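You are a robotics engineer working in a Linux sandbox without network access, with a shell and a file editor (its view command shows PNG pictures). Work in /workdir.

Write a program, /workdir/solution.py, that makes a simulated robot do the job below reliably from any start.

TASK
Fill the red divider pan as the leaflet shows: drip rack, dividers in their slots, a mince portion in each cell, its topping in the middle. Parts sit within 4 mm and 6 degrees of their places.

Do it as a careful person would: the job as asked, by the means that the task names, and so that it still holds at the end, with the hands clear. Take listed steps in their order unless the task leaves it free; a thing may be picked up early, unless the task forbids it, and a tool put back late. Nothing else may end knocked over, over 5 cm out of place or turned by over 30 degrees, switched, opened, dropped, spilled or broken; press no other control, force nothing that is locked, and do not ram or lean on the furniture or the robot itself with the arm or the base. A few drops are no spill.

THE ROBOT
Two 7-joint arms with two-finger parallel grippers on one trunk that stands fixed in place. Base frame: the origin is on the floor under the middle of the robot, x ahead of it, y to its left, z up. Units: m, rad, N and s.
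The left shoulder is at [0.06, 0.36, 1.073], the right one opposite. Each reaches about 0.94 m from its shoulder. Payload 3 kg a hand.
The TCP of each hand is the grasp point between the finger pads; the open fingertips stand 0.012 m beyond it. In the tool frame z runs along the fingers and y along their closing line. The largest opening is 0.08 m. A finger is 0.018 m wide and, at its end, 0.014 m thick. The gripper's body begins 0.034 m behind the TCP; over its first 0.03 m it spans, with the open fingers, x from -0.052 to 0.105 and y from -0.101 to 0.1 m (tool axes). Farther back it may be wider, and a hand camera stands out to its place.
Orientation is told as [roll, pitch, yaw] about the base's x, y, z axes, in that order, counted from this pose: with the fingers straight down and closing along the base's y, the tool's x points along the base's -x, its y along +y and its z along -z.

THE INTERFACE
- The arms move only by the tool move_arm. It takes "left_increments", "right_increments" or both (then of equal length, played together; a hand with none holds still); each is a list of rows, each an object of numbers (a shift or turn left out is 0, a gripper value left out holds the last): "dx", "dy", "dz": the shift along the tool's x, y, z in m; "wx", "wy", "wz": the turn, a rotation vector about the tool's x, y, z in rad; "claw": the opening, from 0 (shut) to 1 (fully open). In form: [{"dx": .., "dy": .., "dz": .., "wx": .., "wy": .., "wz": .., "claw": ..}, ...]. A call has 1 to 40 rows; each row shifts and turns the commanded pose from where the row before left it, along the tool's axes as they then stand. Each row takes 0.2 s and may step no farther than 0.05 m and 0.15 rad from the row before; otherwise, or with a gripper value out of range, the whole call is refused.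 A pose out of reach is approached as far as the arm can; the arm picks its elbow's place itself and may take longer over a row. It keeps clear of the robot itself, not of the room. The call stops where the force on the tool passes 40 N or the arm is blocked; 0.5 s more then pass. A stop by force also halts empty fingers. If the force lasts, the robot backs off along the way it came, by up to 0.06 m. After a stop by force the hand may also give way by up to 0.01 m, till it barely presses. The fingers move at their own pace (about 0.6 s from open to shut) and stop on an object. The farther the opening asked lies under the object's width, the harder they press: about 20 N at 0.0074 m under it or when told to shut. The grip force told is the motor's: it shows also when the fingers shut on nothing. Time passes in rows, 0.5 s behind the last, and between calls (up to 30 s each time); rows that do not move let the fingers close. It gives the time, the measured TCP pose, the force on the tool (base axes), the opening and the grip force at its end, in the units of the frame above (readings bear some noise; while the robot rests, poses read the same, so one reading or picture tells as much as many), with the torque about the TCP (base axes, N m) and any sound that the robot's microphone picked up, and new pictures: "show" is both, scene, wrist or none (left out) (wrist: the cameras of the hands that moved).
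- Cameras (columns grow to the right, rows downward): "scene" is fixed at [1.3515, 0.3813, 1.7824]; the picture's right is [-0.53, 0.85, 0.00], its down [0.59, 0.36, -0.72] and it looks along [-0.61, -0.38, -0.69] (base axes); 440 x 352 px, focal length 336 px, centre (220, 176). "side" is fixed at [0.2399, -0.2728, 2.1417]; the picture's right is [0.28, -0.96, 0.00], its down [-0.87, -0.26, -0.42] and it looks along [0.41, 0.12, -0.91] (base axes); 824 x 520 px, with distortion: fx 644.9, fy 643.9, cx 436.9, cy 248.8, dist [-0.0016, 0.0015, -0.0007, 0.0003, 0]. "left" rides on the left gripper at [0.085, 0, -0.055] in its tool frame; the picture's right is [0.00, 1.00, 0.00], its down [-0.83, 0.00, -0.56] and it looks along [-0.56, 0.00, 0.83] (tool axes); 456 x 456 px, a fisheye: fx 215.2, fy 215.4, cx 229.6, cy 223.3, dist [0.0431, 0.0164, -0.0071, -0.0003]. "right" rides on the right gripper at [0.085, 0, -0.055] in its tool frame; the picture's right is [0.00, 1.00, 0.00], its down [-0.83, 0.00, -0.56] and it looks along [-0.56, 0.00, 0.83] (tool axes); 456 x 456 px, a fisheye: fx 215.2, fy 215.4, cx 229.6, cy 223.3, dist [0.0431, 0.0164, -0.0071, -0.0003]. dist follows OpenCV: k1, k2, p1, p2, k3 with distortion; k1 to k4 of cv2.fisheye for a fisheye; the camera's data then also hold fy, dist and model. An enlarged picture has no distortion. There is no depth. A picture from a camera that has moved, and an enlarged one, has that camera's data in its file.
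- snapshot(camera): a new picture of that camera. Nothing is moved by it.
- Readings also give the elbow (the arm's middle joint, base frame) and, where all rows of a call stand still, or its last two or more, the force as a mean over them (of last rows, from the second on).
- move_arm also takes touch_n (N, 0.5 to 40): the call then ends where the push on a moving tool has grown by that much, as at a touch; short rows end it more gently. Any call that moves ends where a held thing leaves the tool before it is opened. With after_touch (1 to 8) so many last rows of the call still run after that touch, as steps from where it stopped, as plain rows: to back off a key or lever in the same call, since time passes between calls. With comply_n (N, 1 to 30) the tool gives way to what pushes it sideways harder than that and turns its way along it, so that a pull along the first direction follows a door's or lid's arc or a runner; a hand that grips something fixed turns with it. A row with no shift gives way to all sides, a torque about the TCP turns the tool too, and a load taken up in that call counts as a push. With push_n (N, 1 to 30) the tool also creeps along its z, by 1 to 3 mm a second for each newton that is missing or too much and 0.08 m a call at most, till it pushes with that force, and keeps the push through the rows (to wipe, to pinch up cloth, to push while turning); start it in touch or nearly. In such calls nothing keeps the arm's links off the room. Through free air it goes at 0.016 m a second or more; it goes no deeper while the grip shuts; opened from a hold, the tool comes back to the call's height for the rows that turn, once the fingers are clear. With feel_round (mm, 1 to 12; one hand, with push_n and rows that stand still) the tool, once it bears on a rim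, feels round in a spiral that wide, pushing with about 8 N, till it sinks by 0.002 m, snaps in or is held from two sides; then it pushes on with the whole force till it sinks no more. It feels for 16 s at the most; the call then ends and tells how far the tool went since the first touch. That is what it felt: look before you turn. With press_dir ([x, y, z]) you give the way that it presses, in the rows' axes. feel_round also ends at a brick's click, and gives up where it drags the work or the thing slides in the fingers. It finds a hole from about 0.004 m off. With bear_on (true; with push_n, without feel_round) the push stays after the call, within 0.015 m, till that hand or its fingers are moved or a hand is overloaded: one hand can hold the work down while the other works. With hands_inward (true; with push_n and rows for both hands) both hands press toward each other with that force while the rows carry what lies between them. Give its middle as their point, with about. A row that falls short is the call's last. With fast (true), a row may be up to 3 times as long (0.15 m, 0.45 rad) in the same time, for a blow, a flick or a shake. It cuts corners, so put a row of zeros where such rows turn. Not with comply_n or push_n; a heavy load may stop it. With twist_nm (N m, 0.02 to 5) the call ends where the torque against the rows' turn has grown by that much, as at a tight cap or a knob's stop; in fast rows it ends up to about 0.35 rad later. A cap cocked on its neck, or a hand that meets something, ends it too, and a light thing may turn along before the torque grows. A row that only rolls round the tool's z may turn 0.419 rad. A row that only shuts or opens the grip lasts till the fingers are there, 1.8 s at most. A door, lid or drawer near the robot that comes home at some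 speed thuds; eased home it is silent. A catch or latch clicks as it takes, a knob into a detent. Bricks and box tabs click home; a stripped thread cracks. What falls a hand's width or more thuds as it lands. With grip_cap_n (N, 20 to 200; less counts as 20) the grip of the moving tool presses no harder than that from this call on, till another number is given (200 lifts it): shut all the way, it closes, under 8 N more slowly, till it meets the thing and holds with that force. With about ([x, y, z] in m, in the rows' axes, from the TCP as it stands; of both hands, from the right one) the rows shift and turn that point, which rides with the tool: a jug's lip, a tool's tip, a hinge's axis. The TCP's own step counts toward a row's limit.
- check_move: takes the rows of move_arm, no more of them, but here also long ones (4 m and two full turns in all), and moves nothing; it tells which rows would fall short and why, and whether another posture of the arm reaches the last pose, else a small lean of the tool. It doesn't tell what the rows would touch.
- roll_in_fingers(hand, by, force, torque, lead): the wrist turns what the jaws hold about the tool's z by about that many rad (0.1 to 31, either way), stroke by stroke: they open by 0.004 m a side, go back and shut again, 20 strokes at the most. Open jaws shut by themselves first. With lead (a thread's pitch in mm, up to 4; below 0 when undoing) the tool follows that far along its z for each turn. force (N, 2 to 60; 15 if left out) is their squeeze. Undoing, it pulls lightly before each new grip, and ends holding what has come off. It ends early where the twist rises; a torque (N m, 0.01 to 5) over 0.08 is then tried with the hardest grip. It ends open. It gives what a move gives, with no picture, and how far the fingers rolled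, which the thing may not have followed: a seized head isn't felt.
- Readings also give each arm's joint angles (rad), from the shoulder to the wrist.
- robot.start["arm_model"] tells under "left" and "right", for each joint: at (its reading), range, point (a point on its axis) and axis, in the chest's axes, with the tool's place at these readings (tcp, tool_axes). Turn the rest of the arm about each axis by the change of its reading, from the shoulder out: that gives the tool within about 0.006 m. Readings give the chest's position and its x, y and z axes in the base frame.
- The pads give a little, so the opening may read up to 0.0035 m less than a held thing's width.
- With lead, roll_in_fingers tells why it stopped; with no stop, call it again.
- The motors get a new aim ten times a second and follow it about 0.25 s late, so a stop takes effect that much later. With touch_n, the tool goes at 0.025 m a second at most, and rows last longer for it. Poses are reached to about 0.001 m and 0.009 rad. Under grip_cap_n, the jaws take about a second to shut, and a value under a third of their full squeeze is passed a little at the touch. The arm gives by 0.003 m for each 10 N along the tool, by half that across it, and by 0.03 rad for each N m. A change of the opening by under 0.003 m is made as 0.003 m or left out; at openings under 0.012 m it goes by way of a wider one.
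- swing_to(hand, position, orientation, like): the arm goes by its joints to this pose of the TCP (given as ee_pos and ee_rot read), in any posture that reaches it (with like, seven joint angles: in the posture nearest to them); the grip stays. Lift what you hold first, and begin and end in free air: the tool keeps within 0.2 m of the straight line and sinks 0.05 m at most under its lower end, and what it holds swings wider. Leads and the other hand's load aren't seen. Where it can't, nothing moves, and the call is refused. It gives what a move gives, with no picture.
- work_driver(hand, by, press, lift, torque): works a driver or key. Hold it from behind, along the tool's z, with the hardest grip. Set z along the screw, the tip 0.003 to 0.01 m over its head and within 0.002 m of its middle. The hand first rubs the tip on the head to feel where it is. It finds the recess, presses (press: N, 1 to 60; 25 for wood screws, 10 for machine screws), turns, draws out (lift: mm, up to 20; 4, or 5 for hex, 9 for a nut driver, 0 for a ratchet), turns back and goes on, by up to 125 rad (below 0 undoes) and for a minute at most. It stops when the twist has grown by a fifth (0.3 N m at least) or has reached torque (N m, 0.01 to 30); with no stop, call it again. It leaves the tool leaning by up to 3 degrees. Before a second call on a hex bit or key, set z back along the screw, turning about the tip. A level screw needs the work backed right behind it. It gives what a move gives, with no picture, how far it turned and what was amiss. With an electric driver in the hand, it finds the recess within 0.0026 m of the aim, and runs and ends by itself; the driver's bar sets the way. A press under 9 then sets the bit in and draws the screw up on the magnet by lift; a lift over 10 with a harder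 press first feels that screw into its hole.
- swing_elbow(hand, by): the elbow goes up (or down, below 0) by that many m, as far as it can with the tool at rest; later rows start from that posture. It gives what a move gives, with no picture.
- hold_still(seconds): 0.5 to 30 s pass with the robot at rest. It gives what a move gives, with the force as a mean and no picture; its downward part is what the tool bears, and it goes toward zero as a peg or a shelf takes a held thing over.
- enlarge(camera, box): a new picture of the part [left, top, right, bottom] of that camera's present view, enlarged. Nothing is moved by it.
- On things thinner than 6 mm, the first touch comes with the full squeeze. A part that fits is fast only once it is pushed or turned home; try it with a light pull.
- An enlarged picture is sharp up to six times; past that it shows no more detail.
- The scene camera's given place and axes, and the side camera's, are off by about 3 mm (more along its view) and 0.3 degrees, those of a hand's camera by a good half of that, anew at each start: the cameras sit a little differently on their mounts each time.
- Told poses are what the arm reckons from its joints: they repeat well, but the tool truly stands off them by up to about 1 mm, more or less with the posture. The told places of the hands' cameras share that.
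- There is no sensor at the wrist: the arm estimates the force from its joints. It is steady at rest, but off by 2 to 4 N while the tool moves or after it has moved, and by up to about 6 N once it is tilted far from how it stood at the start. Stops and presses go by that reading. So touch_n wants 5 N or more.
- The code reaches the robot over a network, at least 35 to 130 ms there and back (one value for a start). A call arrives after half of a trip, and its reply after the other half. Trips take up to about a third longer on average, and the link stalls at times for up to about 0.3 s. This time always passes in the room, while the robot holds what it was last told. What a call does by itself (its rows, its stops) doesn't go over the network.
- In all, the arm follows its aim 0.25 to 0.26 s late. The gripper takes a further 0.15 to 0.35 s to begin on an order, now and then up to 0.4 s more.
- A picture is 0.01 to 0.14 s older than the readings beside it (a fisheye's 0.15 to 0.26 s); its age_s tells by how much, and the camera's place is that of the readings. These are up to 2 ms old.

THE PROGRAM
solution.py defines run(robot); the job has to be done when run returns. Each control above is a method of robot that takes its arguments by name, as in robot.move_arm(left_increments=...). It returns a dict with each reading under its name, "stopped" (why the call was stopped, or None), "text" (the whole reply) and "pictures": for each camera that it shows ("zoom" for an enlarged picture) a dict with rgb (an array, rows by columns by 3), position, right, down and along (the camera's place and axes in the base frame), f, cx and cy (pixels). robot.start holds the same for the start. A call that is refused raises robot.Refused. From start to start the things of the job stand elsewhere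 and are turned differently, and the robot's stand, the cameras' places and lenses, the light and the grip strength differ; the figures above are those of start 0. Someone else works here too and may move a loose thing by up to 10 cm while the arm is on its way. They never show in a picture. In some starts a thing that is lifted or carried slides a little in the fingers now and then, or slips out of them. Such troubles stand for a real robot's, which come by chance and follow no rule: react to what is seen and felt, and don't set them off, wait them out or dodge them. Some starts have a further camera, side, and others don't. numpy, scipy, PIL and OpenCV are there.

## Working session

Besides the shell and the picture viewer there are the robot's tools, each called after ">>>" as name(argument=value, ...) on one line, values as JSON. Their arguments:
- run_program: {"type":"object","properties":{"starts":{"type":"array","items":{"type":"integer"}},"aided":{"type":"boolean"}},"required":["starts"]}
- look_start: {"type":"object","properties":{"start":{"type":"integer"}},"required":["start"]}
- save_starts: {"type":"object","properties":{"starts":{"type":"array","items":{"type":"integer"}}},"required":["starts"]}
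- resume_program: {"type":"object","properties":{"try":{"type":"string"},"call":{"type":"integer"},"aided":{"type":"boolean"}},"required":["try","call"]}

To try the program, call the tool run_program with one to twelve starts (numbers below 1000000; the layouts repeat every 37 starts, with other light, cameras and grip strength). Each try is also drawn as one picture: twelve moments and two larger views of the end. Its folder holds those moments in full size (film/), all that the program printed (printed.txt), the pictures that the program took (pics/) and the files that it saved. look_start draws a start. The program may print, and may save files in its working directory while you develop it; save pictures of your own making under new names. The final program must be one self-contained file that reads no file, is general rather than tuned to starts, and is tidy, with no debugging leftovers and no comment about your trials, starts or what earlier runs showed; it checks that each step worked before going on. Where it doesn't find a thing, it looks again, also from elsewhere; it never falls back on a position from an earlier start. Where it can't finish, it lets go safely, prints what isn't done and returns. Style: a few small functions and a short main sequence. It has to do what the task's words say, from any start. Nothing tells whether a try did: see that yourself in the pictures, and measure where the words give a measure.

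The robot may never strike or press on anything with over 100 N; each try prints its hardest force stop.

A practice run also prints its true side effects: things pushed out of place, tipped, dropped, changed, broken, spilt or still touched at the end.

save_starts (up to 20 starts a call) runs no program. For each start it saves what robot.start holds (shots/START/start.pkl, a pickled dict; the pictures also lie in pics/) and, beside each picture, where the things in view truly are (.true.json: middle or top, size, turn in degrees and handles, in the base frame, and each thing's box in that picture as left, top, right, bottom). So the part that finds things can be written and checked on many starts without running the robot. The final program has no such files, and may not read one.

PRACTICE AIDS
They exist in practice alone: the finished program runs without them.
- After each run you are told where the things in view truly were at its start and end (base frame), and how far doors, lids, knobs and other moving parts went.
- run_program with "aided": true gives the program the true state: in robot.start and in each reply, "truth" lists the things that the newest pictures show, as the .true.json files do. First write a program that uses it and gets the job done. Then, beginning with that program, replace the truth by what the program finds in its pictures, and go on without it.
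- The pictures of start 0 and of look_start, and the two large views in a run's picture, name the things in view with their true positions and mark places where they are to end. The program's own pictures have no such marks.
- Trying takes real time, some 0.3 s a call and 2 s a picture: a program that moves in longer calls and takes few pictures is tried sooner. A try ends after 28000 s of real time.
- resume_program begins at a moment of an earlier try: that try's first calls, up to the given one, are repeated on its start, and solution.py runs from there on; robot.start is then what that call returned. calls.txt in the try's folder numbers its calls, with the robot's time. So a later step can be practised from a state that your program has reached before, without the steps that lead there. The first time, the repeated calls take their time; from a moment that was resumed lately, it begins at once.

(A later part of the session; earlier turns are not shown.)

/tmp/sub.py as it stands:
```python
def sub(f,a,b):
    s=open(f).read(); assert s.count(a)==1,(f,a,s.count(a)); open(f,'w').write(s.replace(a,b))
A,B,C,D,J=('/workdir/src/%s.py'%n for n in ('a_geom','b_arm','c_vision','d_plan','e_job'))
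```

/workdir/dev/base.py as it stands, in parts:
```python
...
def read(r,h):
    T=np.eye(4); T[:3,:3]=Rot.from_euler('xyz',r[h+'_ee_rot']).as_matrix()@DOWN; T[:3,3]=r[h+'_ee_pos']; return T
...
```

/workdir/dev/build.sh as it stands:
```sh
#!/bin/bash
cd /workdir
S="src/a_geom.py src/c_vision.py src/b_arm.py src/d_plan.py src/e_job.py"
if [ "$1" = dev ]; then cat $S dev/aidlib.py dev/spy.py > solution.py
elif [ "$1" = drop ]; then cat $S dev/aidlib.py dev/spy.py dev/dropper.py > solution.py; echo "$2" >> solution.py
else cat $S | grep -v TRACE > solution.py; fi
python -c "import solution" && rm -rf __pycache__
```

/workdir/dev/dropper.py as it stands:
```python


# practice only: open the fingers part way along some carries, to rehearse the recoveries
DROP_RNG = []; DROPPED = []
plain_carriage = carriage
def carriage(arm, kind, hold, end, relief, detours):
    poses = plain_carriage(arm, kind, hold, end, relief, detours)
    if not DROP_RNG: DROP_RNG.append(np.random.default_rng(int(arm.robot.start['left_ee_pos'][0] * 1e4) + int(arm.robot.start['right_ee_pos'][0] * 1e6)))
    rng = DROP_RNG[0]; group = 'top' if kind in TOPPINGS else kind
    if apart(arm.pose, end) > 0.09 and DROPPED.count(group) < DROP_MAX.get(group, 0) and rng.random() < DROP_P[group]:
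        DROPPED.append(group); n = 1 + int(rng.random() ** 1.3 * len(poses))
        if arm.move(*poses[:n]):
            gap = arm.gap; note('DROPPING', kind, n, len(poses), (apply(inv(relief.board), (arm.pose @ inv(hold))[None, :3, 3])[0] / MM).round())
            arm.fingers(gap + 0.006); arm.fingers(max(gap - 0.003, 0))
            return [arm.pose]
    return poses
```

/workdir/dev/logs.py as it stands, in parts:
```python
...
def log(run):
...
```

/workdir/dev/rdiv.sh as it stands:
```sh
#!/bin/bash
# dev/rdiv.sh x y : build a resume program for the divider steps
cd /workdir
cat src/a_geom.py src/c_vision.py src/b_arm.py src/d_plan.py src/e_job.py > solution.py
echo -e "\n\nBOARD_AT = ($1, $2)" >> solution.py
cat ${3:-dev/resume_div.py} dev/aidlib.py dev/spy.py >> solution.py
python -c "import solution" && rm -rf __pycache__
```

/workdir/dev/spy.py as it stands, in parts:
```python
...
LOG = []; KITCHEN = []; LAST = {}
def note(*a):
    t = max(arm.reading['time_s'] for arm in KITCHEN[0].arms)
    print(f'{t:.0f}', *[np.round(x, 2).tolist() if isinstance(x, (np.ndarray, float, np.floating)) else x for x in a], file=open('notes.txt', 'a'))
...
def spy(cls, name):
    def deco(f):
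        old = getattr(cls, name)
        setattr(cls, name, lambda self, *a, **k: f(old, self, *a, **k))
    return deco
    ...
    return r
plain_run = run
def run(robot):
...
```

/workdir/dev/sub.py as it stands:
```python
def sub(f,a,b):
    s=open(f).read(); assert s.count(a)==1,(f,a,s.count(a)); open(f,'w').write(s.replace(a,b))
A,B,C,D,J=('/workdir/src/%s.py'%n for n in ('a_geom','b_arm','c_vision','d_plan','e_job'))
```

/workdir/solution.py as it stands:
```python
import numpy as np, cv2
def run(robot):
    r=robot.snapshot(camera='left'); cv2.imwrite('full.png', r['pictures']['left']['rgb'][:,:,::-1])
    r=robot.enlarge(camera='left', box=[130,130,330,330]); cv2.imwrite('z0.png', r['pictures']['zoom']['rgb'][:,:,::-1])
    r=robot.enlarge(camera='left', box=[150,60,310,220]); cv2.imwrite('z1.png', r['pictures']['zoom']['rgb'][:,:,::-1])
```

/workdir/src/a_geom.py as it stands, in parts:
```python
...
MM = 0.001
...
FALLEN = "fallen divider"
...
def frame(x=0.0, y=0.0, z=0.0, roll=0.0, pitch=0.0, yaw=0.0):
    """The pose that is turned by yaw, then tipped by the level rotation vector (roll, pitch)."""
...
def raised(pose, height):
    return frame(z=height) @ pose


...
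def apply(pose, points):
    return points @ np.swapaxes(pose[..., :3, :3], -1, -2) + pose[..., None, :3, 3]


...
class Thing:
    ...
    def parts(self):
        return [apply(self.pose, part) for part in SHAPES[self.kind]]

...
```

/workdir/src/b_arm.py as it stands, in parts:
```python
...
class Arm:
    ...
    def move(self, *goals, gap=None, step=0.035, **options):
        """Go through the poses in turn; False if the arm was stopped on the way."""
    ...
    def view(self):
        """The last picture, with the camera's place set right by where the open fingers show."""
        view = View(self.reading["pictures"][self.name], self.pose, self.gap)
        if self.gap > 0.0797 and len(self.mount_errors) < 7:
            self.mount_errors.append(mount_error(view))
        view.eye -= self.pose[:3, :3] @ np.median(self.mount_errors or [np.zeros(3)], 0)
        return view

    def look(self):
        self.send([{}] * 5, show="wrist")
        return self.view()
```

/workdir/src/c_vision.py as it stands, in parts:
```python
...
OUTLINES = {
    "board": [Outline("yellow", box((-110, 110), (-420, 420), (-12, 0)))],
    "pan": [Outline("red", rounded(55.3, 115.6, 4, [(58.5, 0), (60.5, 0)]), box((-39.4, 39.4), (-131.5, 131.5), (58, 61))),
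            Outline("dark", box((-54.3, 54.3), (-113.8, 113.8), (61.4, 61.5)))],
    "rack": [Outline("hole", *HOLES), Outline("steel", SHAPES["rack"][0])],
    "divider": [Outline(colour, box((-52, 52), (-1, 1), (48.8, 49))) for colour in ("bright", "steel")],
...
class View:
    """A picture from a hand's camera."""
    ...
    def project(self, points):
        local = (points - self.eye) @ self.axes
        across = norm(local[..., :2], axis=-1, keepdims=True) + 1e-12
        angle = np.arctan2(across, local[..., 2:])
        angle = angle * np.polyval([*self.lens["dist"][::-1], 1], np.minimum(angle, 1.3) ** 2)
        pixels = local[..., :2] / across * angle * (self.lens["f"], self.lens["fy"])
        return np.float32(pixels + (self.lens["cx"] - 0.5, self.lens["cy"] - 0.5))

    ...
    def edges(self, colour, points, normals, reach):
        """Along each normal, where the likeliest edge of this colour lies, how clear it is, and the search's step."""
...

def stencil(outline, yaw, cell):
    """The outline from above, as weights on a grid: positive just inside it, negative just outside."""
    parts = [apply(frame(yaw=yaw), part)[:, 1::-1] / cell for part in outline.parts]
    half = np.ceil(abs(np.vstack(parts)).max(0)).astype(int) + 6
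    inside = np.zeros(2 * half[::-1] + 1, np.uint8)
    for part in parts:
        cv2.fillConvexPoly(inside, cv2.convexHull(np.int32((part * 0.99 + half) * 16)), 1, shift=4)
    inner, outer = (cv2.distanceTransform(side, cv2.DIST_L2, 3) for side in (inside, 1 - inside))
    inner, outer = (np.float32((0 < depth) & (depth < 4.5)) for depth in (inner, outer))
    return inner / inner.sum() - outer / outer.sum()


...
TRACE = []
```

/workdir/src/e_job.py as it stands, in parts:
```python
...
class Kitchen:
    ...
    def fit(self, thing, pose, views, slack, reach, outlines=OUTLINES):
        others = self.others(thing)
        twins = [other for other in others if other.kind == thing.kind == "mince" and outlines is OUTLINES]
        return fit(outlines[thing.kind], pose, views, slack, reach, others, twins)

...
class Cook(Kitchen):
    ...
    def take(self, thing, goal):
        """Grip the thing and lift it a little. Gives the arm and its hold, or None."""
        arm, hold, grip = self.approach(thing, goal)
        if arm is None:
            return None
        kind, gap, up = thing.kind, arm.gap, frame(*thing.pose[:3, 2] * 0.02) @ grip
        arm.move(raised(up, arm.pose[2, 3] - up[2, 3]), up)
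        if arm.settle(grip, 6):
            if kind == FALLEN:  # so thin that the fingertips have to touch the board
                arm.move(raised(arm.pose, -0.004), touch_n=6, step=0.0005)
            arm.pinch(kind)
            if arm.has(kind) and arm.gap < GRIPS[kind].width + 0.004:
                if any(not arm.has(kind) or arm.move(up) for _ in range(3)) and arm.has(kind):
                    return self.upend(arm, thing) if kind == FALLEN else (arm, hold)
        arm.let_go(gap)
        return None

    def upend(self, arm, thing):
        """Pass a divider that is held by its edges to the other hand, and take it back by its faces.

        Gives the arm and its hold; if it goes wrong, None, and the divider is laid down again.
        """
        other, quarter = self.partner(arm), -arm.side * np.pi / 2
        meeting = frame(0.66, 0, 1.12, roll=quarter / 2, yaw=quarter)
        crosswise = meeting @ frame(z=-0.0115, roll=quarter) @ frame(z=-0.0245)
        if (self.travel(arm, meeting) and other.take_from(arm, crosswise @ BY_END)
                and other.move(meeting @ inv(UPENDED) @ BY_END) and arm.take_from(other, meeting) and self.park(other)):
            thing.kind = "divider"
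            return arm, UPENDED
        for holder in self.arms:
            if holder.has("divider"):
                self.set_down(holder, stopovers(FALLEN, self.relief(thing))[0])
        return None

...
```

View /workdir/out/a.png

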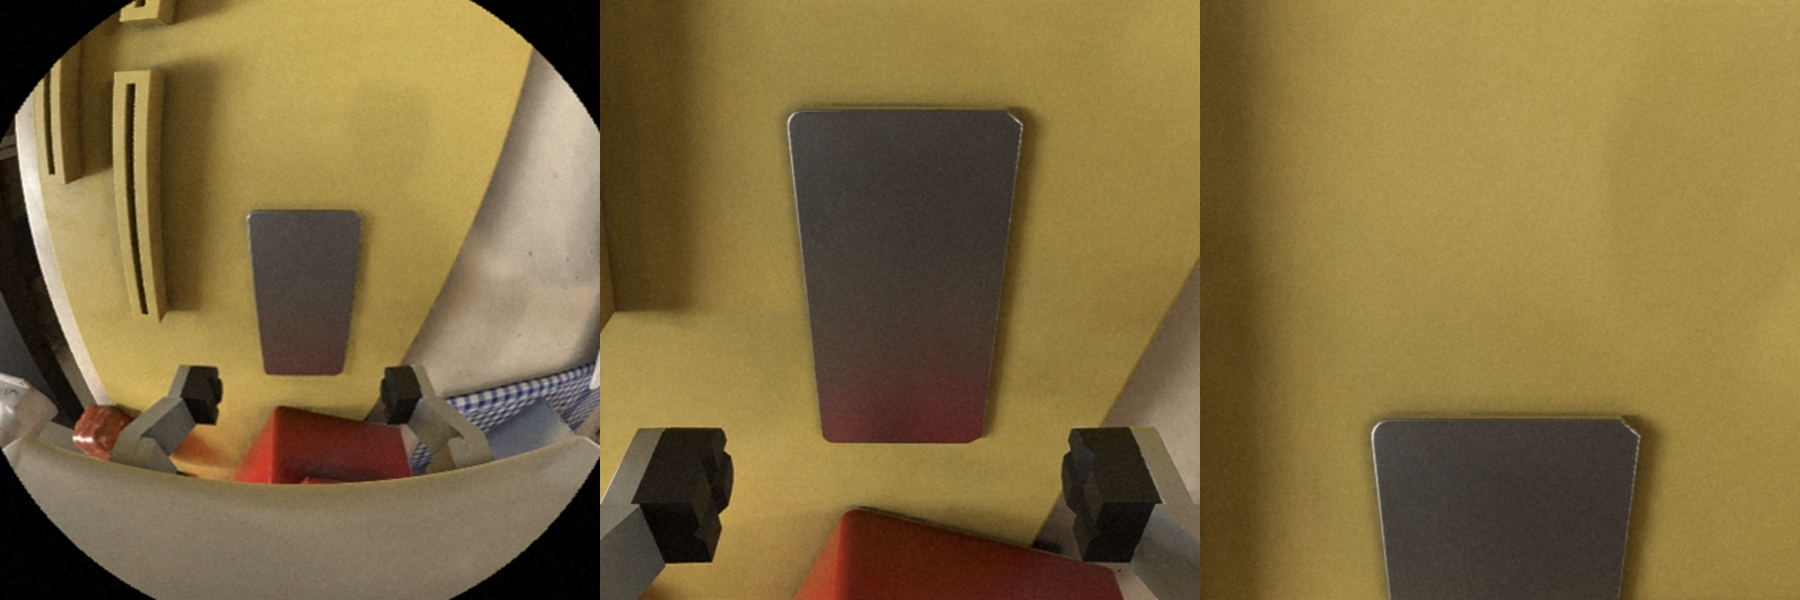

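```bash
cd /workdir; python - <<'E'
exec(open('dev/sub.py').read())
sub(C,'''        angle = angle * np.polyval([*self.lens["dist"][::-1], 1], np.minimum(angle, 1.3) ** 2)
        pixels = local[..., :2] / across * angle * (self.lens["f"], self.lens["fy"])
''','''        if self.lens.get("model") == "fisheye":
            radius = angle * np.polyval([*self.lens["dist"][::-1], 1], np.minimum(angle, 1.3) ** 2)
        else:
            radius = np.tan(np.minimum(angle, 1.3))
        pixels = local[..., :2] / across * radius * (self.lens["f"], self.lens.get("fy", self.lens["f"]))
''')
sub(C,'''def stencil(''','''def top_side(view, pose):
    """Toward which side of its y a fallen divider's top lies. Its corners are round, the lower ones cut off farther."""
    pose, _ = fit(OUTLINES[FALLEN], pose, [view], (3, 3, 2, 1, 1, 2), 0.003)
    points = np.array([(52, 19, 2), (46.5, 24.5, 2), (50.8, 23.3, 2)]) * MM
    normals, fullness = np.array([(1, 0, 0), (0, 1, 0), (0.707, 0.707, 0)]), 0
    for corner in product((1, -1), (1, -1), (1,)):
        offsets, *_ = view.edges("steel", apply(pose, points * corner), normals * corner @ pose[:3, :3].T, 0.0012)
        fullness += corner[1] * offsets @ (-0.707, -0.707, 1)
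        TRACE.append(corner[1] * offsets @ (-0.707, -0.707, 1))
    return 1 if fullness > 0 else -1


def stencil(''')
sub(B,'''    def look(self):''','''    def magnify(self, points):
        """The part of the last picture that shows these points, enlarged."""
        pixels = self.view().project(points)
        part = np.clip([*pixels.min(0) - 15, *pixels.max(0) + 15], 0, len(self.view().rgb)).astype(int).tolist()
        return View(self.robot.enlarge(camera=self.name, box=part)["pictures"]["zoom"], self.pose, self.gap)

    def look(self):''')
sub(J,'''        arm.move(raised(up, arm.pose[2, 3] - up[2, 3]), up)
''','''        if kind == FALLEN and top_side(arm.magnify(thing.parts()[0]), thing.pose) < 0:
            thing.pose = thing.pose @ frame(yaw=np.pi)
        arm.move(raised(up, arm.pose[2, 3] - up[2, 3]), up)
''')
sub(J,'''        crosswise = meeting @ frame(z=-0.0115, roll=quarter) @ frame(z=-0.0245)
''','''        top = np.sign(arm.pose[:3, 1] @ thing.pose[:3, 1])
        crosswise = meeting @ frame(z=-0.0115, roll=-top * np.pi / 2) @ frame(z=-0.0245)
''')
sub('dev/spy.py','plain_run = run','''plain_top = top_side
def top_side(view, pose):
    r = plain_top(view, pose); note('TOP', r, (np.array(TRACE[-4:]) / MM).round(2), {k: v for k, v in view.lens.items() if k in ('f', 'fy', 'cx', 'cy', 'model', 'dist')}, view.rgb.shape)
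    pickle.dump((view.lens, view.hand, view.gap, pose), open('zoom%d.pkl' % len(LOG), 'wb')); return r
plain_run = run''')
E
python -c "
exec(open('dev/vt.py').read()); print({k:v for k,v in log('029_start69')[0]['pic'].items() if k!='rgb'})"; dev/rdiv.sh 0.66 0.084; awk '$2>340 && $2<366' runs/029_start69/calls.txt | tr '\n' ' '; awk '$2>366 && $2<392' runs/029_start69/calls.txt | tr '\n' ' '
```

```text
{'position': array([0.66, 0.4 , 1.22]), 'right': array([0.71, 0.71, 0.  ]), 'down': array([ 0.68, -0.68,  0.29]), 'along': array([ 0.21, -0.21, -0.96]), 'f': 215.2, 'cx': 229.6, 'cy': 223.3, 'fy': 215.4, 'dist': array([ 0.04,  0.02, -0.01, -0.  ]), 'model': 'fisheye', 'age_s': 0.221}
124 342.8 s move_arm 125 344.0 s move_arm 126 346.5 s move_arm 127 355.1 s move_arm 128 356.8 s move_arm 129 357.6 s move_arm 130 360.1 s move_arm 131 361.6 s move_arm 132 365.1 s move_arm 133 366.6 s move_arm 134 371.8 s move_arm 135 372.9 s move_arm 136 375.5 s move_arm 137 381.9 s move_arm 138 382.6 s move_arm 139 384.9 s move_arm 140 386.5 s move_arm 141 391.2 s move_arm 
```

>>> resume_program(try="029_start69", call=142, aided=true)

```text
start 69: the program ran to its end; ended at 580 s after 69 calls; force stops 0; side effects: none; picture: runs/031_start69/film.png
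truly, at the start (base frame, m): red divider pan middle [0.736, 0.054, 0.953], turned -100.0 degrees; drip rack middle [0.71, 0.386, 0.964], turned -89.0 degrees; pan divider middle [0.617, 0.44, 0.946], turned -89.0 degrees; pan divider middle [0.619, 0.305, 0.946], turned -89.0 degrees; pan divider middle [0.575, 0.374, 0.946], turned -89.0 degrees; mince portion middle [0.563, 0.08, 0.943], turned -154.0 degrees; onion slice middle [0.571, -0.25, 0.927], turned 99.0 degrees; mince portion middle [0.793, -0.162, 0.94], turned 86.0 degrees; green pepper ring middle [0.595, -0.032, 0.927], turned -29.0 degrees; mince portion middle [0.719, -0.228, 0.943], turned -88.0 degrees; boiled egg slice middle [0.607, -0.316, 0.927], turned 96.0 degrees; mince portion middle [0.72, -0.304, 0.943], turned -90.0 degrees; orange pepper ring middle [0.543, -0.155, 0.922], turned -84.0 degrees; long yellow board middle [0.664, 0.085, 0.922], turned -89.0 degrees
truly, at the end (base frame, m): red divider pan middle [0.734, 0.053, 0.953], turned -100.0 degrees; drip rack middle [0.733, 0.053, 0.968], turned -100.0 degrees; pan divider middle [0.725, 0.0, 0.959], turned 170.0 degrees; pan divider middle [0.745, 0.106, 0.959], turned -10.0 degrees; pan divider middle [0.735, 0.052, 0.959], turned -10.0 degrees; mince portion middle [0.563, 0.08, 0.943], turned -154.0 degrees; onion slice middle [0.571, -0.25, 0.927], turned 99.0 degrees; mince portion middle [0.793, -0.162, 0.94], turned 86.0 degrees; green pepper ring middle [0.595, -0.032, 0.927], turned -29.0 degrees; mince portion middle [0.719, -0.228, 0.943], turned -88.0 degrees; boiled egg slice middle [0.607, -0.316, 0.927], turned 96.0 degrees; mince portion middle [0.72, -0.304, 0.943], turned -90.0 degrees; orange pepper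 ring middle [0.543, -0.155, 0.922], turned -84.0 degrees; trivet middle [0.625, -0.53, 0.919], turned -85.0 degrees
```

```bash
cd /workdir; d=$(ls -d runs/* | tail -1); echo $d; cut -c1-260 $d/notes.txt | sed -n '/FILL 0.0 /,$p' | head -40; tail -5 $d/printed.txt
```

```text
runs/031_start69
496 FILL 0.0 True
513 pre 16 fallen divider 0.89 err[0.1, 0.5, 0.0] tilt 0/90 yaw -0.6
513 TOP -1 [-0.77, -0.05, -0.56, 0.03] {'f': 588.1, 'cx': 252.4, 'cy': 232.0} (456, 456, 3)
518 STOP  the force on the tool changed by  [700.9, 264.8, 934.3] 64.7 0.5
520 pinch left 47.7 42.8 lean [0.0, 0.0, -79.0]
534 pinch right 1.8 42.8 lean [45.0, -0.0, 179.0]
536 TAKE_FROM True right
545 pinch left 1.6 42.9 lean [-45.0, -0.0, -90.0]
547 TAKE_FROM True left
559 held 19 None [0.0, -0.0, -0.0] [-0.0, 0.0, -0.0] err[-0.8, 0.1, 1.0] tilt 0/4 yaw -0.2
559 pan True 0.75 [-1.57, -0.8] err[-0.4, 0.1, 0.0] tilt 0/0 yaw -0.4
573 PUT 20 divider -54 0.93 [0.9, 0.1, -1.2] [-0.0, -0.0, 0.0] true [0.3, 0.7, 0.0] 0 0
573 FILL -0.05 True
580 cpu 41.95 224
```

```bash
cd /workdir; dev/build.sh drop "DROP_MAX = dict(rack=1, divider=1, mince=2, top=2); DROP_P = dict(rack=.4, divider=.4, mince=.35, top=.35)"
```

```text
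(no output)
```

>>> run_program(starts=[73,74,75,76,77,78,79,80,81,82], aided=true)

```text
start 73: the program ran to its end; ended at 650 s after 270 calls; force stops 0; side effects: none; picture: runs/032_start73/film.png
truly, at the start (base frame, m): red divider pan middle [0.69, 0.235, 0.953], turned -90.0 degrees; drip rack middle [0.715, 0.51, 0.964], turned -90.0 degrees; pan divider middle [0.623, 0.565, 0.946], turned -90.0 degrees; pan divider middle [0.623, 0.43, 0.946], turned -90.0 degrees; pan divider middle [0.58, 0.5, 0.946], turned -90.0 degrees; mince portion middle [0.794, 0.028, 0.938], turned 167.0 degrees; onion slice middle [0.577, -0.066, 0.927], turned 155.0 degrees; mince portion middle [0.68, -0.024, 0.943], turned 87.0 degrees; green pepper ring middle [0.564, 0.134, 0.927], turned 84.0 degrees; mince portion middle [0.715, -0.104, 0.943], turned -89.0 degrees; boiled egg slice middle [0.561, -0.195, 0.927], turned 30.0 degrees; mince portion middle [0.715, -0.18, 0.943], turned -91.0 degrees; orange pepper ring middle [0.564, 0.005, 0.927], turned 100.0 degrees; long yellow board middle [0.665, 0.21, 0.922], turned -90.0 degrees
truly, at the end (base frame, m): red divider pan middle [0.691, 0.235, 0.953], turned -90.0 degrees; drip rack middle [0.691, 0.235, 0.968], turned -90.0 degrees; pan divider middle [0.69, 0.18, 0.959], turned 0.0 degrees; pan divider middle [0.69, 0.289, 0.959], turned 0.0 degrees; pan divider middle [0.69, 0.235, 0.959], turned 0.0 degrees; mince portion middle [0.794, 0.028, 0.938], turned 167.0 degrees; onion slice middle [0.577, -0.066, 0.927], turned 155.0 degrees; mince portion middle [0.689, 0.266, 0.958], turned 170.0 degrees; green pepper ring middle [0.564, 0.134, 0.927], turned 84.0 degrees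; mince portion middle [0.708, 0.193, 1.001], turned 37.0 degrees; boiled egg slice middle [0.561, -0.195, 0.927], turned 30.0 degrees; mince portion middle [0.715, -0.18, 0.943], turned -91.0 degrees; orange pepper ring middle [0.564, 0.005, 0.927], turned 100.0 degrees; trivet middle [0.625, -0.38, 0.919], turned -85.0 degrees; dial middle [0.59, -0.73, 0.958], turned to 0.0 degrees (shut 0.0, open 355.0); kitchen timer middle [0.59, -0.73, 0.927], turned -105.0 degrees
truly, parts that move: dial turns from 0 (shut) to 355 (open) degrees: 0 at the start, 0 to 0 on the way, 0 at the end
Not done: the mince at +82 mm along the pan isn't at its place
Not done: the mince at +28 mm along the pan isn't at its place
Not done: the mince at -28 mm along the pan isn't at its place
Not done: the mince at -82 mm along the pan isn't at its place
Not done: the onion at +82 mm along the pan isn't at its place
Not done: the green pepper at +28 mm along the pan isn't at its place
Not done: the egg at -28 mm along the pan isn't at its place
Not done: the orange pepper at -82 mm along the pan isn't at its place

start 74: the program ran to its end; ended at 766 s after 337 calls; force stops 0; side effects: none; picture: runs/032_start74/film.png
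truly, at the start (base frame, m): red divider pan middle [0.74, 0.135, 0.953], turned -90.0 degrees; drip rack middle [0.765, 0.41, 0.964], turned -90.0 degrees; pan divider middle [0.673, 0.465, 0.946], turned -90.0 degrees; pan divider middle [0.673, 0.33, 0.946], turned -90.0 degrees; pan divider middle [0.63, 0.4, 0.946], turned -90.0 degrees; mince portion middle [0.765, -0.052, 0.943], turned -88.0 degrees; onion slice middle [0.685, -0.214, 0.927], turned -7.0 degrees; mince portion middle [0.765, -0.128, 0.943], turned -93.0 degrees; green pepper ring middle [0.632, 0.203, 0.927], turned 77.0 degrees; mince portion middle [0.647, -0.112, 0.943], turned 96.0 degrees; boiled egg slice middle [0.627, -0.318, 0.924], turned -17.0 degrees; mince portion middle [0.765, -0.28, 0.943], turned -91.0 degrees; orange pepper ring middle [0.632, 0.104, 0.927], turned 108.0 degrees; trivet middle [0.675, -0.48, 0.919], turned -85.0 degrees; long yellow board middle [0.715, 0.11, 0.922], turned -90.0 degrees
truly, at the end (base frame, m): red divider pan middle [0.743, 0.134, 0.953], turned -90.0 degrees; drip rack middle [0.744, 0.132, 0.968], turned -90.0 degrees; pan divider middle [0.744, 0.079, 0.959], turned 0.0 degrees; pan divider middle [0.743, 0.188, 0.959], turned 0.0 degrees; pan divider middle [0.743, 0.133, 0.959], turned 0.0 degrees; mince portion middle [0.743, 0.052, 0.956], turned -90.0 degrees; onion slice middle [0.744, 0.217, 0.982], turned 71.0 degrees; mince portion middle [0.742, 0.161, 0.956], turned -89.0 degrees; green pepper ring middle [0.742, 0.163, 0.982], turned 33.0 degrees; mince portion middle [0.741, 0.216, 0.956], turned 90.0 degrees; boiled egg slice middle [0.744, 0.107, 0.982], turned 116.0 degrees; mince portion middle [0.742, 0.107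, 0.956], turned -90.0 degrees; orange pepper ring middle [0.743, 0.051, 0.982], turned 33.0 degrees; trivet middle [0.675, -0.48, 0.919], turned -85.0 degrees
truly, parts that move: top drawer slides from 0 (shut) to 475 (open) mm: 0 at the start, 0 to 0 on the way, 0 at the end

start 75: the program ran to its end; ended at 598 s after 180 calls; force stops 0; side effects: none; picture: runs/032_start75/film.png
truly, at the start (base frame, m): red divider pan middle [0.685, 0.068, 0.953], turned 91.0 degrees; drip rack middle [0.793, 0.43, 0.96], turned 108.0 degrees; pan divider middle [0.673, 0.415, 0.946], turned -90.0 degrees; pan divider middle [0.673, 0.28, 0.946], turned -90.0 degrees; pan divider middle [0.63, 0.35, 0.946], turned -90.0 degrees; mince portion middle [0.765, -0.102, 0.943], turned -88.0 degrees; onion slice middle [0.679, -0.298, 0.927], turned 159.0 degrees; mince portion middle [0.765, -0.178, 0.943], turned -93.0 degrees; green pepper ring middle [0.798, 0.113, 0.927], turned 128.0 degrees; mince portion middle [0.765, -0.254, 0.943], turned -89.0 degrees; boiled egg slice middle [0.591, -0.264, 0.922], turned -17.0 degrees; mince portion middle [0.765, -0.33, 0.943], turned -91.0 degrees; orange pepper ring middle [0.797, -0.037, 0.927], turned -37.0 degrees; long yellow board middle [0.715, 0.06, 0.922], turned -90.0 degrees
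truly, at the end (base frame, m): red divider pan middle [0.684, 0.068, 0.953], turned 90.0 degrees; drip rack middle [0.695, 0.069, 0.985], turned 90.0 degrees; pan divider middle [0.673, 0.415, 0.946], turned -90.0 degrees; pan divider middle [0.673, 0.28, 0.946], turned -90.0 degrees; pan divider middle [0.63, 0.35, 0.946], turned -90.0 degrees; mince portion middle [0.765, -0.102, 0.943], turned -88.0 degrees; onion slice middle [0.679, -0.298, 0.927], turned 159.0 degrees; mince portion middle [0.765, -0.178, 0.943], turned -93.0 degrees; green pepper ring middle [0.798, 0.113, 0.927], turned 128.0 degrees; mince portion middle [0.765, -0.254, 0.943], turned -89.0 degrees; boiled egg slice middle [0.591, -0.264, 0.922], turned -17.0 degrees; mince portion middle [0.765, -0.33, 0.943], turned -91.0 degrees; orange pepper ring middle [0.797, -0.037, 0.927], turned -37.0 degrees; trivet middle [0.675, -0.53, 0.919], turned -85.0 degrees
Not done: the rack at +0 mm along the pan isn't at its place
Not done: the divider at +54 mm along the pan isn't at its place
Not done: the divider at +0 mm along the pan isn't at its place
Not done: the divider at -54 mm along the pan isn't at its place
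Not done: the mince at +82 mm along the pan isn't at its place
Not done: the mince at +28 mm along the pan isn't at its place
Not done: the mince at -28 mm along the pan isn't at its place
Not done: the mince at -82 mm along the pan isn't at its place
Not done: the onion at +82 mm along the pan isn't at its place
Not done: the green pepper at +28 mm along the pan isn't at its place
Not done: the egg at -28 mm along the pan isn't at its place
Not done: the orange pepper at -82 mm along the pan isn't at its place

start 76: the program ran to its end; ended at 755 s after 335 calls; force stops 0; side effects: none; picture: runs/032_start76/film.png
truly, at the start (base frame, m): red divider pan middle [0.69, 0.085, 0.953], turned -90.0 degrees; drip rack middle [0.744, 0.389, 0.964], turned -109.0 degrees; pan divider middle [0.623, 0.415, 0.946], turned -90.0 degrees; pan divider middle [0.623, 0.28, 0.946], turned -90.0 degrees; pan divider middle [0.58, 0.35, 0.946], turned -90.0 degrees; mince portion middle [0.715, -0.102, 0.943], turned -88.0 degrees; onion slice middle [0.591, -0.174, 0.927], turned 150.0 degrees; mince portion middle [0.715, -0.178, 0.943], turned -93.0 degrees; green pepper ring middle [0.548, -0.018, 0.924], turned -159.0 degrees; mince portion middle [0.715, -0.254, 0.943], turned -89.0 degrees; boiled egg slice middle [0.573, -0.315, 0.927], turned -95.0 degrees; mince portion middle [0.715, -0.33, 0.943], turned -91.0 degrees; orange pepper ring middle [0.57, 0.057, 0.927], turned -86.0 degrees; long yellow board middle [0.665, 0.06, 0.922], turned -90.0 degrees
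truly, at the end (base frame, m): red divider pan middle [0.691, 0.083, 0.953], turned -91.0 degrees; drip rack middle [0.691, 0.085, 0.968], turned -91.0 degrees; pan divider middle [0.691, 0.029, 0.959], turned -1.0 degrees; pan divider middle [0.691, 0.138, 0.959], turned -1.0 degrees; pan divider middle [0.692, 0.084, 0.959], turned -1.0 degrees; mince portion middle [0.69, 0.002, 0.956], turned -91.0 degrees; onion slice middle [0.693, 0.165, 0.982], turned 151.0 degrees; mince portion middle [0.69, 0.165, 0.956], turned 89.0 degrees; green pepper ring middle [0.692, 0.111, 0.982], turned -89.0 degrees; mince portion middle [0.691, 0.112, 0.956], turned 89.0 degrees; boiled egg slice middle [0.692, 0.055, 0.982], turned -129.0 degrees; mince portion middle [0.69, 0.055, 0.956], turned -90.0 degrees; orange pepper ring middle [0.69, 0.0, 0.982], turned -162.0 degrees; trivet middle [0.625, -0.53, 0.919], turned -85.0 degrees
truly, parts that move: right base cupboard door turns from 0 (shut) to 108 (open) degrees: 0 at the start, 0 to 0 on the way, 0 at the end

start 77: the program ran to its end; ended at 663 s after 222 calls; force stops 0; side effects: none; picture: runs/032_start77/film.png
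truly, at the start (base frame, m): red divider pan middle [0.79, 0.085, 0.953], turned -90.0 degrees; drip rack middle [0.845, 0.45, 0.96], turned -108.0 degrees; pan divider middle [0.723, 0.415, 0.946], turned -90.0 degrees; pan divider middle [0.723, 0.28, 0.946], turned -90.0 degrees; pan divider middle [0.68, 0.35, 0.946], turned -90.0 degrees; mince portion middle [0.896, -0.087, 0.937], turned -9.0 degrees; onion slice middle [0.669, -0.284, 0.927], turned -14.0 degrees; mince portion middle [0.815, -0.178, 0.943], turned -93.0 degrees; green pepper ring middle [0.705, -0.102, 0.927], turned -90.0 degrees; mince portion middle [0.848, -0.28, 0.943], turned 34.0 degrees; boiled egg slice middle [0.642, -0.084, 0.923], turned 9.0 degrees; mince portion middle [0.674, -0.382, 0.937], turned 82.0 degrees; orange pepper ring middle [0.676, -0.168, 0.927], turned 20.0 degrees; long yellow board middle [0.765, 0.06, 0.922], turned -90.0 degrees; trivet middle [0.725, -0.53, 0.919], turned -85.0 degrees
truly, at the end (base frame, m): red divider pan middle [0.79, 0.085, 0.953], turned -90.0 degrees; drip rack middle [0.789, 0.084, 0.968], turned 90.0 degrees; pan divider middle [0.723, 0.415, 0.946], turned -90.0 degrees; pan divider middle [0.705, 0.232, 0.946], turned -60.0 degrees; pan divider middle [0.68, 0.35, 0.946], turned -90.0 degrees; mince portion middle [0.896, -0.087, 0.937], turned -9.0 degrees; onion slice middle [0.669, -0.284, 0.927], turned -14.0 degrees; mince portion middle [0.815, -0.178, 0.943], turned -93.0 degrees; green pepper ring middle [0.705, -0.102, 0.927], turned -90.0 degrees; mince portion middle [0.848, -0.28, 0.943], turned 34.0 degrees; boiled egg slice middle [0.642, -0.084, 0.923], turned 9.0 degrees; mince portion middle [0.674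, -0.381, 0.937], turned 82.0 degrees; orange pepper ring middle [0.676, -0.168, 0.927], turned 20.0 degrees
Not done: the divider at +54 mm along the pan isn't at its place
Not done: the divider at +0 mm along the pan isn't at its place
Not done: the divider at -54 mm along the pan isn't at its place
Not done: the mince at +82 mm along the pan isn't at its place
Not done: the mince at +28 mm along the pan isn't at its place
Not done: the mince at -28 mm along the pan isn't at its place
Not done: the mince at -82 mm along the pan isn't at its place
Not done: the onion at +82 mm along the pan isn't at its place
Not done: the green pepper at +28 mm along the pan isn't at its place
Not done: the egg at -28 mm along the pan isn't at its place
Not done: the orange pepper at -82 mm along the pan isn't at its place

start 78: the program ran to its end; ended at 629 s after 240 calls; force stops 0; side effects: none; picture: runs/032_start78/film.png
truly, at the start (base frame, m): red divider pan middle [0.566, 0.032, 0.953], turned 178.0 degrees; drip rack middle [0.615, 0.36, 0.964], turned -90.0 degrees; pan divider middle [0.523, 0.415, 0.946], turned -90.0 degrees; pan divider middle [0.523, 0.28, 0.946], turned -90.0 degrees; pan divider middle [0.48, 0.35, 0.946], turned -90.0 degrees; mince portion middle [0.615, -0.102, 0.943], turned -88.0 degrees; onion slice middle [0.505, -0.254, 0.927], turned -90.0 degrees; mince portion middle [0.56, -0.18, 0.943], turned 107.0 degrees; green pepper ring middle [0.486, -0.068, 0.927], turned 12.0 degrees; mince portion middle [0.615, -0.254, 0.943], turned -89.0 degrees; boiled egg slice middle [0.461, -0.33, 0.927], turned 38.0 degrees; mince portion middle [0.615, -0.33, 0.943], turned -91.0 degrees; orange pepper ring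 middle [0.44, -0.199, 0.922], turned -82.0 degrees; long yellow board middle [0.565, 0.06, 0.922], turned -90.0 degrees; trivet middle [0.525, -0.53, 0.919], turned -85.0 degrees; loaf tin middle [0.874, 0.07, 0.948], turned -118.0 degrees
truly, at the end (base frame, m): red divider pan middle [0.566, 0.031, 0.953], turned 178.0 degrees; drip rack middle [0.567, 0.031, 0.968], turned 179.0 degrees; pan divider middle [0.523, 0.415, 0.946], turned -90.0 degrees; pan divider middle [0.51, 0.012, 0.987], turned -91.0 degrees; pan divider middle [0.48, 0.35, 0.946], turned -90.0 degrees; mince portion middle [0.615, -0.102, 0.943], turned -88.0 degrees; onion slice middle [0.505, -0.254, 0.927], turned -90.0 degrees; mince portion middle [0.56, -0.18, 0.943], turned 107.0 degrees; green pepper ring middle [0.486, -0.068, 0.927], turned 12.0 degrees; mince portion middle [0.615, -0.254, 0.943], turned -89.0 degrees; boiled egg slice middle [0.461, -0.33, 0.927], turned 38.0 degrees; mince portion middle [0.615, -0.33, 0.943], turned -91.0 degrees; orange pepper ring middle [0.44, -0.199, 0.922], turned -82.0 degrees; trivet middle [0.525, -0.53, 0.919], turned -85.0 degrees
Not done: the divider at +54 mm along the pan isn't at its place
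Not done: the divider at +0 mm along the pan isn't at its place
Not done: the divider at -54 mm along the pan isn't at its place
Not done: the mince at +82 mm along the pan isn't at its place
Not done: the mince at +28 mm along the pan isn't at its place
Not done: the mince at -28 mm along the pan isn't at its place
Not done: the mince at -82 mm along the pan isn't at its place
Not done: the onion at +82 mm along the pan isn't at its place
Not done: the green pepper at +28 mm along the pan isn't at its place
Not done: the egg at -28 mm along the pan isn't at its place
Not done: the orange pepper at -82 mm along the pan isn't at its place

start 79: the program ran to its end; ended at 541 s after 202 calls; force stops 0; side effects: none; picture: runs/032_start79/film.png
truly, at the start (base frame, m): red divider pan middle [0.74, 0.185, 0.953], turned -90.0 degrees; drip rack middle [0.765, 0.46, 0.964], turned -90.0 degrees; pan divider middle [0.673, 0.515, 0.946], turned -90.0 degrees; pan divider middle [0.673, 0.38, 0.946], turned -90.0 degrees; pan divider middle [0.63, 0.45, 0.946], turned -90.0 degrees; mince portion middle [0.765, -0.002, 0.943], turned -88.0 degrees; onion slice middle [0.594, -0.173, 0.923], turned 32.0 degrees; mince portion middle [0.765, -0.078, 0.943], turned -93.0 degrees; green pepper ring middle [0.643, 0.116, 0.927], turned 155.0 degrees; mince portion middle [0.765, -0.154, 0.943], turned -89.0 degrees; boiled egg slice middle [0.638, -0.241, 0.927], turned -5.0 degrees; mince portion middle [0.765, -0.23, 0.943], turned -91.0 degrees; orange pepper ring middle [0.629, -0.058, 0.927], turned 16.0 degrees; long yellow board middle [0.715, 0.16, 0.922], turned -90.0 degrees
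truly, at the end (base frame, m): red divider pan middle [0.748, 0.185, 0.953], turned -92.0 degrees; drip rack middle [0.748, 0.185, 0.968], turned -92.0 degrees; pan divider middle [0.673, 0.515, 0.946], turned -90.0 degrees; pan divider middle [0.751, 0.239, 0.959], turned -2.0 degrees; pan divider middle [0.764, 0.185, 0.985], turned -2.0 degrees; mince portion middle [0.765, -0.002, 0.943], turned -88.0 degrees; onion slice middle [0.594, -0.173, 0.923], turned 32.0 degrees; mince portion middle [0.765, -0.078, 0.943], turned -93.0 degrees; green pepper ring middle [0.643, 0.116, 0.927], turned 155.0 degrees; mince portion middle [0.765, -0.154, 0.943], turned -89.0 degrees; boiled egg slice middle [0.638, -0.241, 0.927], turned -5.0 degrees; mince portion middle [0.765, -0.23, 0.943], turned -91.0 degrees; orange pepper ring middle [0.629, -0.058, 0.927], turned 16.0 degrees; trivet middle [0.675, -0.43, 0.919], turned -85.0 degrees
Not done: the divider at +0 mm along the pan isn't at its place
Not done: the divider at -54 mm along the pan isn't at its place
Not done: the mince at +82 mm along the pan isn't at its place
Not done: the mince at +28 mm along the pan isn't at its place
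Not done: the mince at -28 mm along the pan isn't at its place
Not done: the mince at -82 mm along the pan isn't at its place
Not done: the onion at +82 mm along the pan isn't at its place
Not done: the green pepper at +28 mm along the pan isn't at its place
Not done: the egg at -28 mm along the pan isn't at its place
Not done: the orange pepper at -82 mm along the pan isn't at its place

start 80: the program ran to its end; ended at 500 s after 160 calls; force stops 0; side effects: none; picture: runs/032_start80/film.png
truly, at the start (base frame, m): red divider pan middle [0.623, 0.058, 0.953], turned -90.0 degrees; drip rack middle [0.65, 0.333, 0.964], turned -90.0 degrees; pan divider middle [0.558, 0.388, 0.946], turned -90.0 degrees; pan divider middle [0.558, 0.253, 0.946], turned -90.0 degrees; pan divider middle [0.515, 0.324, 0.946], turned -90.0 degrees; mince portion middle [0.518, -0.173, 0.943], turned -131.0 degrees; onion slice middle [0.681, -0.126, 0.927], turned 140.0 degrees; mince portion middle [0.688, -0.205, 0.943], turned 101.0 degrees; green pepper ring middle [0.498, 0.057, 0.927], turned -2.0 degrees; mince portion middle [0.646, -0.281, 0.943], turned -89.0 degrees; boiled egg slice middle [0.512, -0.365, 0.927], turned 30.0 degrees; mince portion middle [0.646, -0.357, 0.943], turned -91.0 degrees; orange pepper ring middle [0.497, -0.087, 0.927], turned 115.0 degrees; long yellow board middle [0.598, 0.033, 0.922], turned -90.0 degrees
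truly, at the end (base frame, m): red divider pan middle [0.623, 0.058, 0.953], turned -90.0 degrees; drip rack middle [0.624, 0.058, 0.968], turned -90.0 degrees; pan divider middle [0.558, 0.388, 0.946], turned -90.0 degrees; pan divider middle [0.509, 0.208, 0.923], turned -76.0 degrees; pan divider middle [0.515, 0.324, 0.946], turned -90.0 degrees; mince portion middle [0.518, -0.173, 0.943], turned -131.0 degrees; onion slice middle [0.681, -0.126, 0.927], turned 140.0 degrees; mince portion middle [0.688, -0.205, 0.943], turned 101.0 degrees; green pepper ring middle [0.498, 0.057, 0.927], turned -2.0 degrees; mince portion middle [0.646, -0.281, 0.943], turned -89.0 degrees; boiled egg slice middle [0.512, -0.365, 0.927], turned 30.0 degrees; mince portion middle [0.646, -0.357, 0.943], turned -91.0 degrees; orange pepper ring middle [0.497, -0.087, 0.927], turned 115.0 degrees; trivet middle [0.575, -0.58, 0.919], turned -85.0 degrees
Not done: the divider at +54 mm along the pan isn't at its place
Not done: the divider at +0 mm along the pan isn't at its place
Not done: the divider at -54 mm along the pan isn't at its place
Not done: the mince at +82 mm along the pan isn't at its place
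Not done: the mince at +28 mm along the pan isn't at its place
Not done: the mince at -28 mm along the pan isn't at its place
Not done: the mince at -82 mm along the pan isn't at its place
Not done: the onion at +82 mm along the pan isn't at its place
Not done: the green pepper at +28 mm along the pan isn't at its place
Not done: the egg at -28 mm along the pan isn't at its place
Not done: the orange pepper at -82 mm along the pan isn't at its place

start 81: the program ran to its end; ended at 714 s after 358 calls; force stops 0; side effects: none; picture: runs/032_start81/film.png
truly, at the start (base frame, m): red divider pan middle [0.71, 0.235, 0.953], turned 150.0 degrees; drip rack middle [0.812, 0.558, 0.961], turned -98.0 degrees; pan divider middle [0.673, 0.565, 0.946], turned -90.0 degrees; pan divider middle [0.673, 0.43, 0.946], turned -90.0 degrees; pan divider middle [0.63, 0.5, 0.946], turned -90.0 degrees; mince portion middle [0.765, 0.048, 0.943], turned -88.0 degrees; onion slice middle [0.598, -0.093, 0.924], turned -49.0 degrees; mince portion middle [0.765, -0.028, 0.943], turned -93.0 degrees; green pepper ring middle [0.613, 0.028, 0.927], turned -101.0 degrees; mince portion middle [0.765, -0.104, 0.943], turned -89.0 degrees; boiled egg slice middle [0.65, -0.215, 0.925], turned 81.0 degrees; mince portion middle [0.765, -0.18, 0.943], turned -91.0 degrees; orange pepper ring middle [0.662, -0.097, 0.927], turned -87.0 degrees; trivet middle [0.675, -0.38, 0.919], turned -85.0 degrees; long yellow board middle [0.715, 0.21, 0.922], turned -90.0 degrees
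truly, at the end (base frame, m): red divider pan middle [0.702, 0.228, 0.953], turned 151.0 degrees; drip rack middle [0.703, 0.227, 0.968], turned 151.0 degrees; pan divider middle [0.75, 0.202, 0.959], turned -118.0 degrees; pan divider middle [0.655, 0.254, 0.959], turned -119.0 degrees; pan divider middle [0.702, 0.228, 0.959], turned -118.0 degrees; mince portion middle [0.63, 0.266, 0.956], turned 151.0 degrees; onion slice middle [0.628, 0.265, 0.982], turned 69.0 degrees; mince portion middle [0.677, 0.239, 0.956], turned 152.0 degrees; green pepper ring middle [0.677, 0.239, 0.982], turned -26.0 degrees; mince portion middle [0.725, 0.213, 0.956], turned -29.0 degrees; boiled egg slice middle [0.726, 0.214, 0.982], turned -172.0 degrees; mince portion middle [0.773, 0.188, 0.956], turned -29.0 degrees; orange pepper ring middle [0.773, 0.188, 0.982], turned -40.0 degrees; trivet middle [0.675, -0.38, 0.919], turned -85.0 degrees; dial middle [0.64, -0.73, 0.958], turned to 0.0 degrees (shut 0.0, open 355.0)
truly, parts that move: dial turns from 0 (shut) to 355 (open) degrees: 0 at the start, 0 to 0 on the way, 0 at the end; right base cupboard door turns from 0 (shut) to 108 (open) degrees: 0 at the start, 0 to 0 on the way, 0 at the end; top drawer slides from 0 (shut) to 475 (open) mm: 0 at the start, 0 to 0 on the way, 0 at the end

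start 82: the program ran to its end; ended at 650 s after 191 calls; force stops 0; side effects: none; picture: runs/032_start82/film.png
truly, at the start (base frame, m): red divider pan middle [0.79, 0.085, 0.953], turned -90.0 degrees; drip rack middle [0.822, 0.393, 0.964], turned 93.0 degrees; pan divider middle [0.723, 0.415, 0.946], turned -90.0 degrees; pan divider middle [0.723, 0.28, 0.946], turned -90.0 degrees; pan divider middle [0.68, 0.35, 0.946], turned -90.0 degrees; mince portion middle [0.672, -0.133, 0.943], turned 61.0 degrees; onion slice middle [0.659, -0.235, 0.927], turned 28.0 degrees; mince portion middle [0.815, -0.178, 0.943], turned -93.0 degrees; green pepper ring middle [0.65, 0.081, 0.925], turned 130.0 degrees; mince portion middle [0.815, -0.254, 0.943], turned -89.0 degrees; boiled egg slice middle [0.68, -0.335, 0.927], turned -114.0 degrees; mince portion middle [0.815, -0.33, 0.943], turned -91.0 degrees; orange pepper ring middle [0.643, 0.006, 0.923], turned -19.0 degrees; long yellow board middle [0.765, 0.06, 0.922], turned -90.0 degrees
truly, at the end (base frame, m): red divider pan middle [0.79, 0.085, 0.953], turned -90.0 degrees; drip rack middle [0.789, 0.086, 0.968], turned 90.0 degrees; pan divider middle [0.723, 0.415, 0.946], turned -90.0 degrees; pan divider middle [0.791, 0.139, 0.959], turned 0.0 degrees; pan divider middle [0.801, 0.086, 0.936], turned -90.0 degrees; mince portion middle [0.672, -0.133, 0.943], turned 61.0 degrees; onion slice middle [0.659, -0.235, 0.927], turned 28.0 degrees; mince portion middle [0.815, -0.178, 0.943], turned -93.0 degrees; green pepper ring middle [0.65, 0.081, 0.925], turned 130.0 degrees; mince portion middle [0.815, -0.254, 0.943], turned -89.0 degrees; boiled egg slice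 middle [0.68, -0.335, 0.927], turned -114.0 degrees; mince portion middle [0.815, -0.33, 0.943], turned -91.0 degrees; orange pepper ring middle [0.643, 0.006, 0.923], turned -19.0 degrees
Not done: the divider at +0 mm along the pan isn't at its place
Not done: the divider at -54 mm along the pan isn't at its place
Not done: the mince at +82 mm along the pan isn't at its place
Not done: the mince at +28 mm along the pan isn't at its place
Not done: the mince at -28 mm along the pan isn't at its place
Not done: the mince at -82 mm along the pan isn't at its place
Not done: the onion at +82 mm along the pan isn't at its place
Not done: the green pepper at +28 mm along the pan isn't at its place
Not done: the egg at -28 mm along the pan isn't at its place
Not done: the orange pepper at -82 mm along the pan isn't at its place
```

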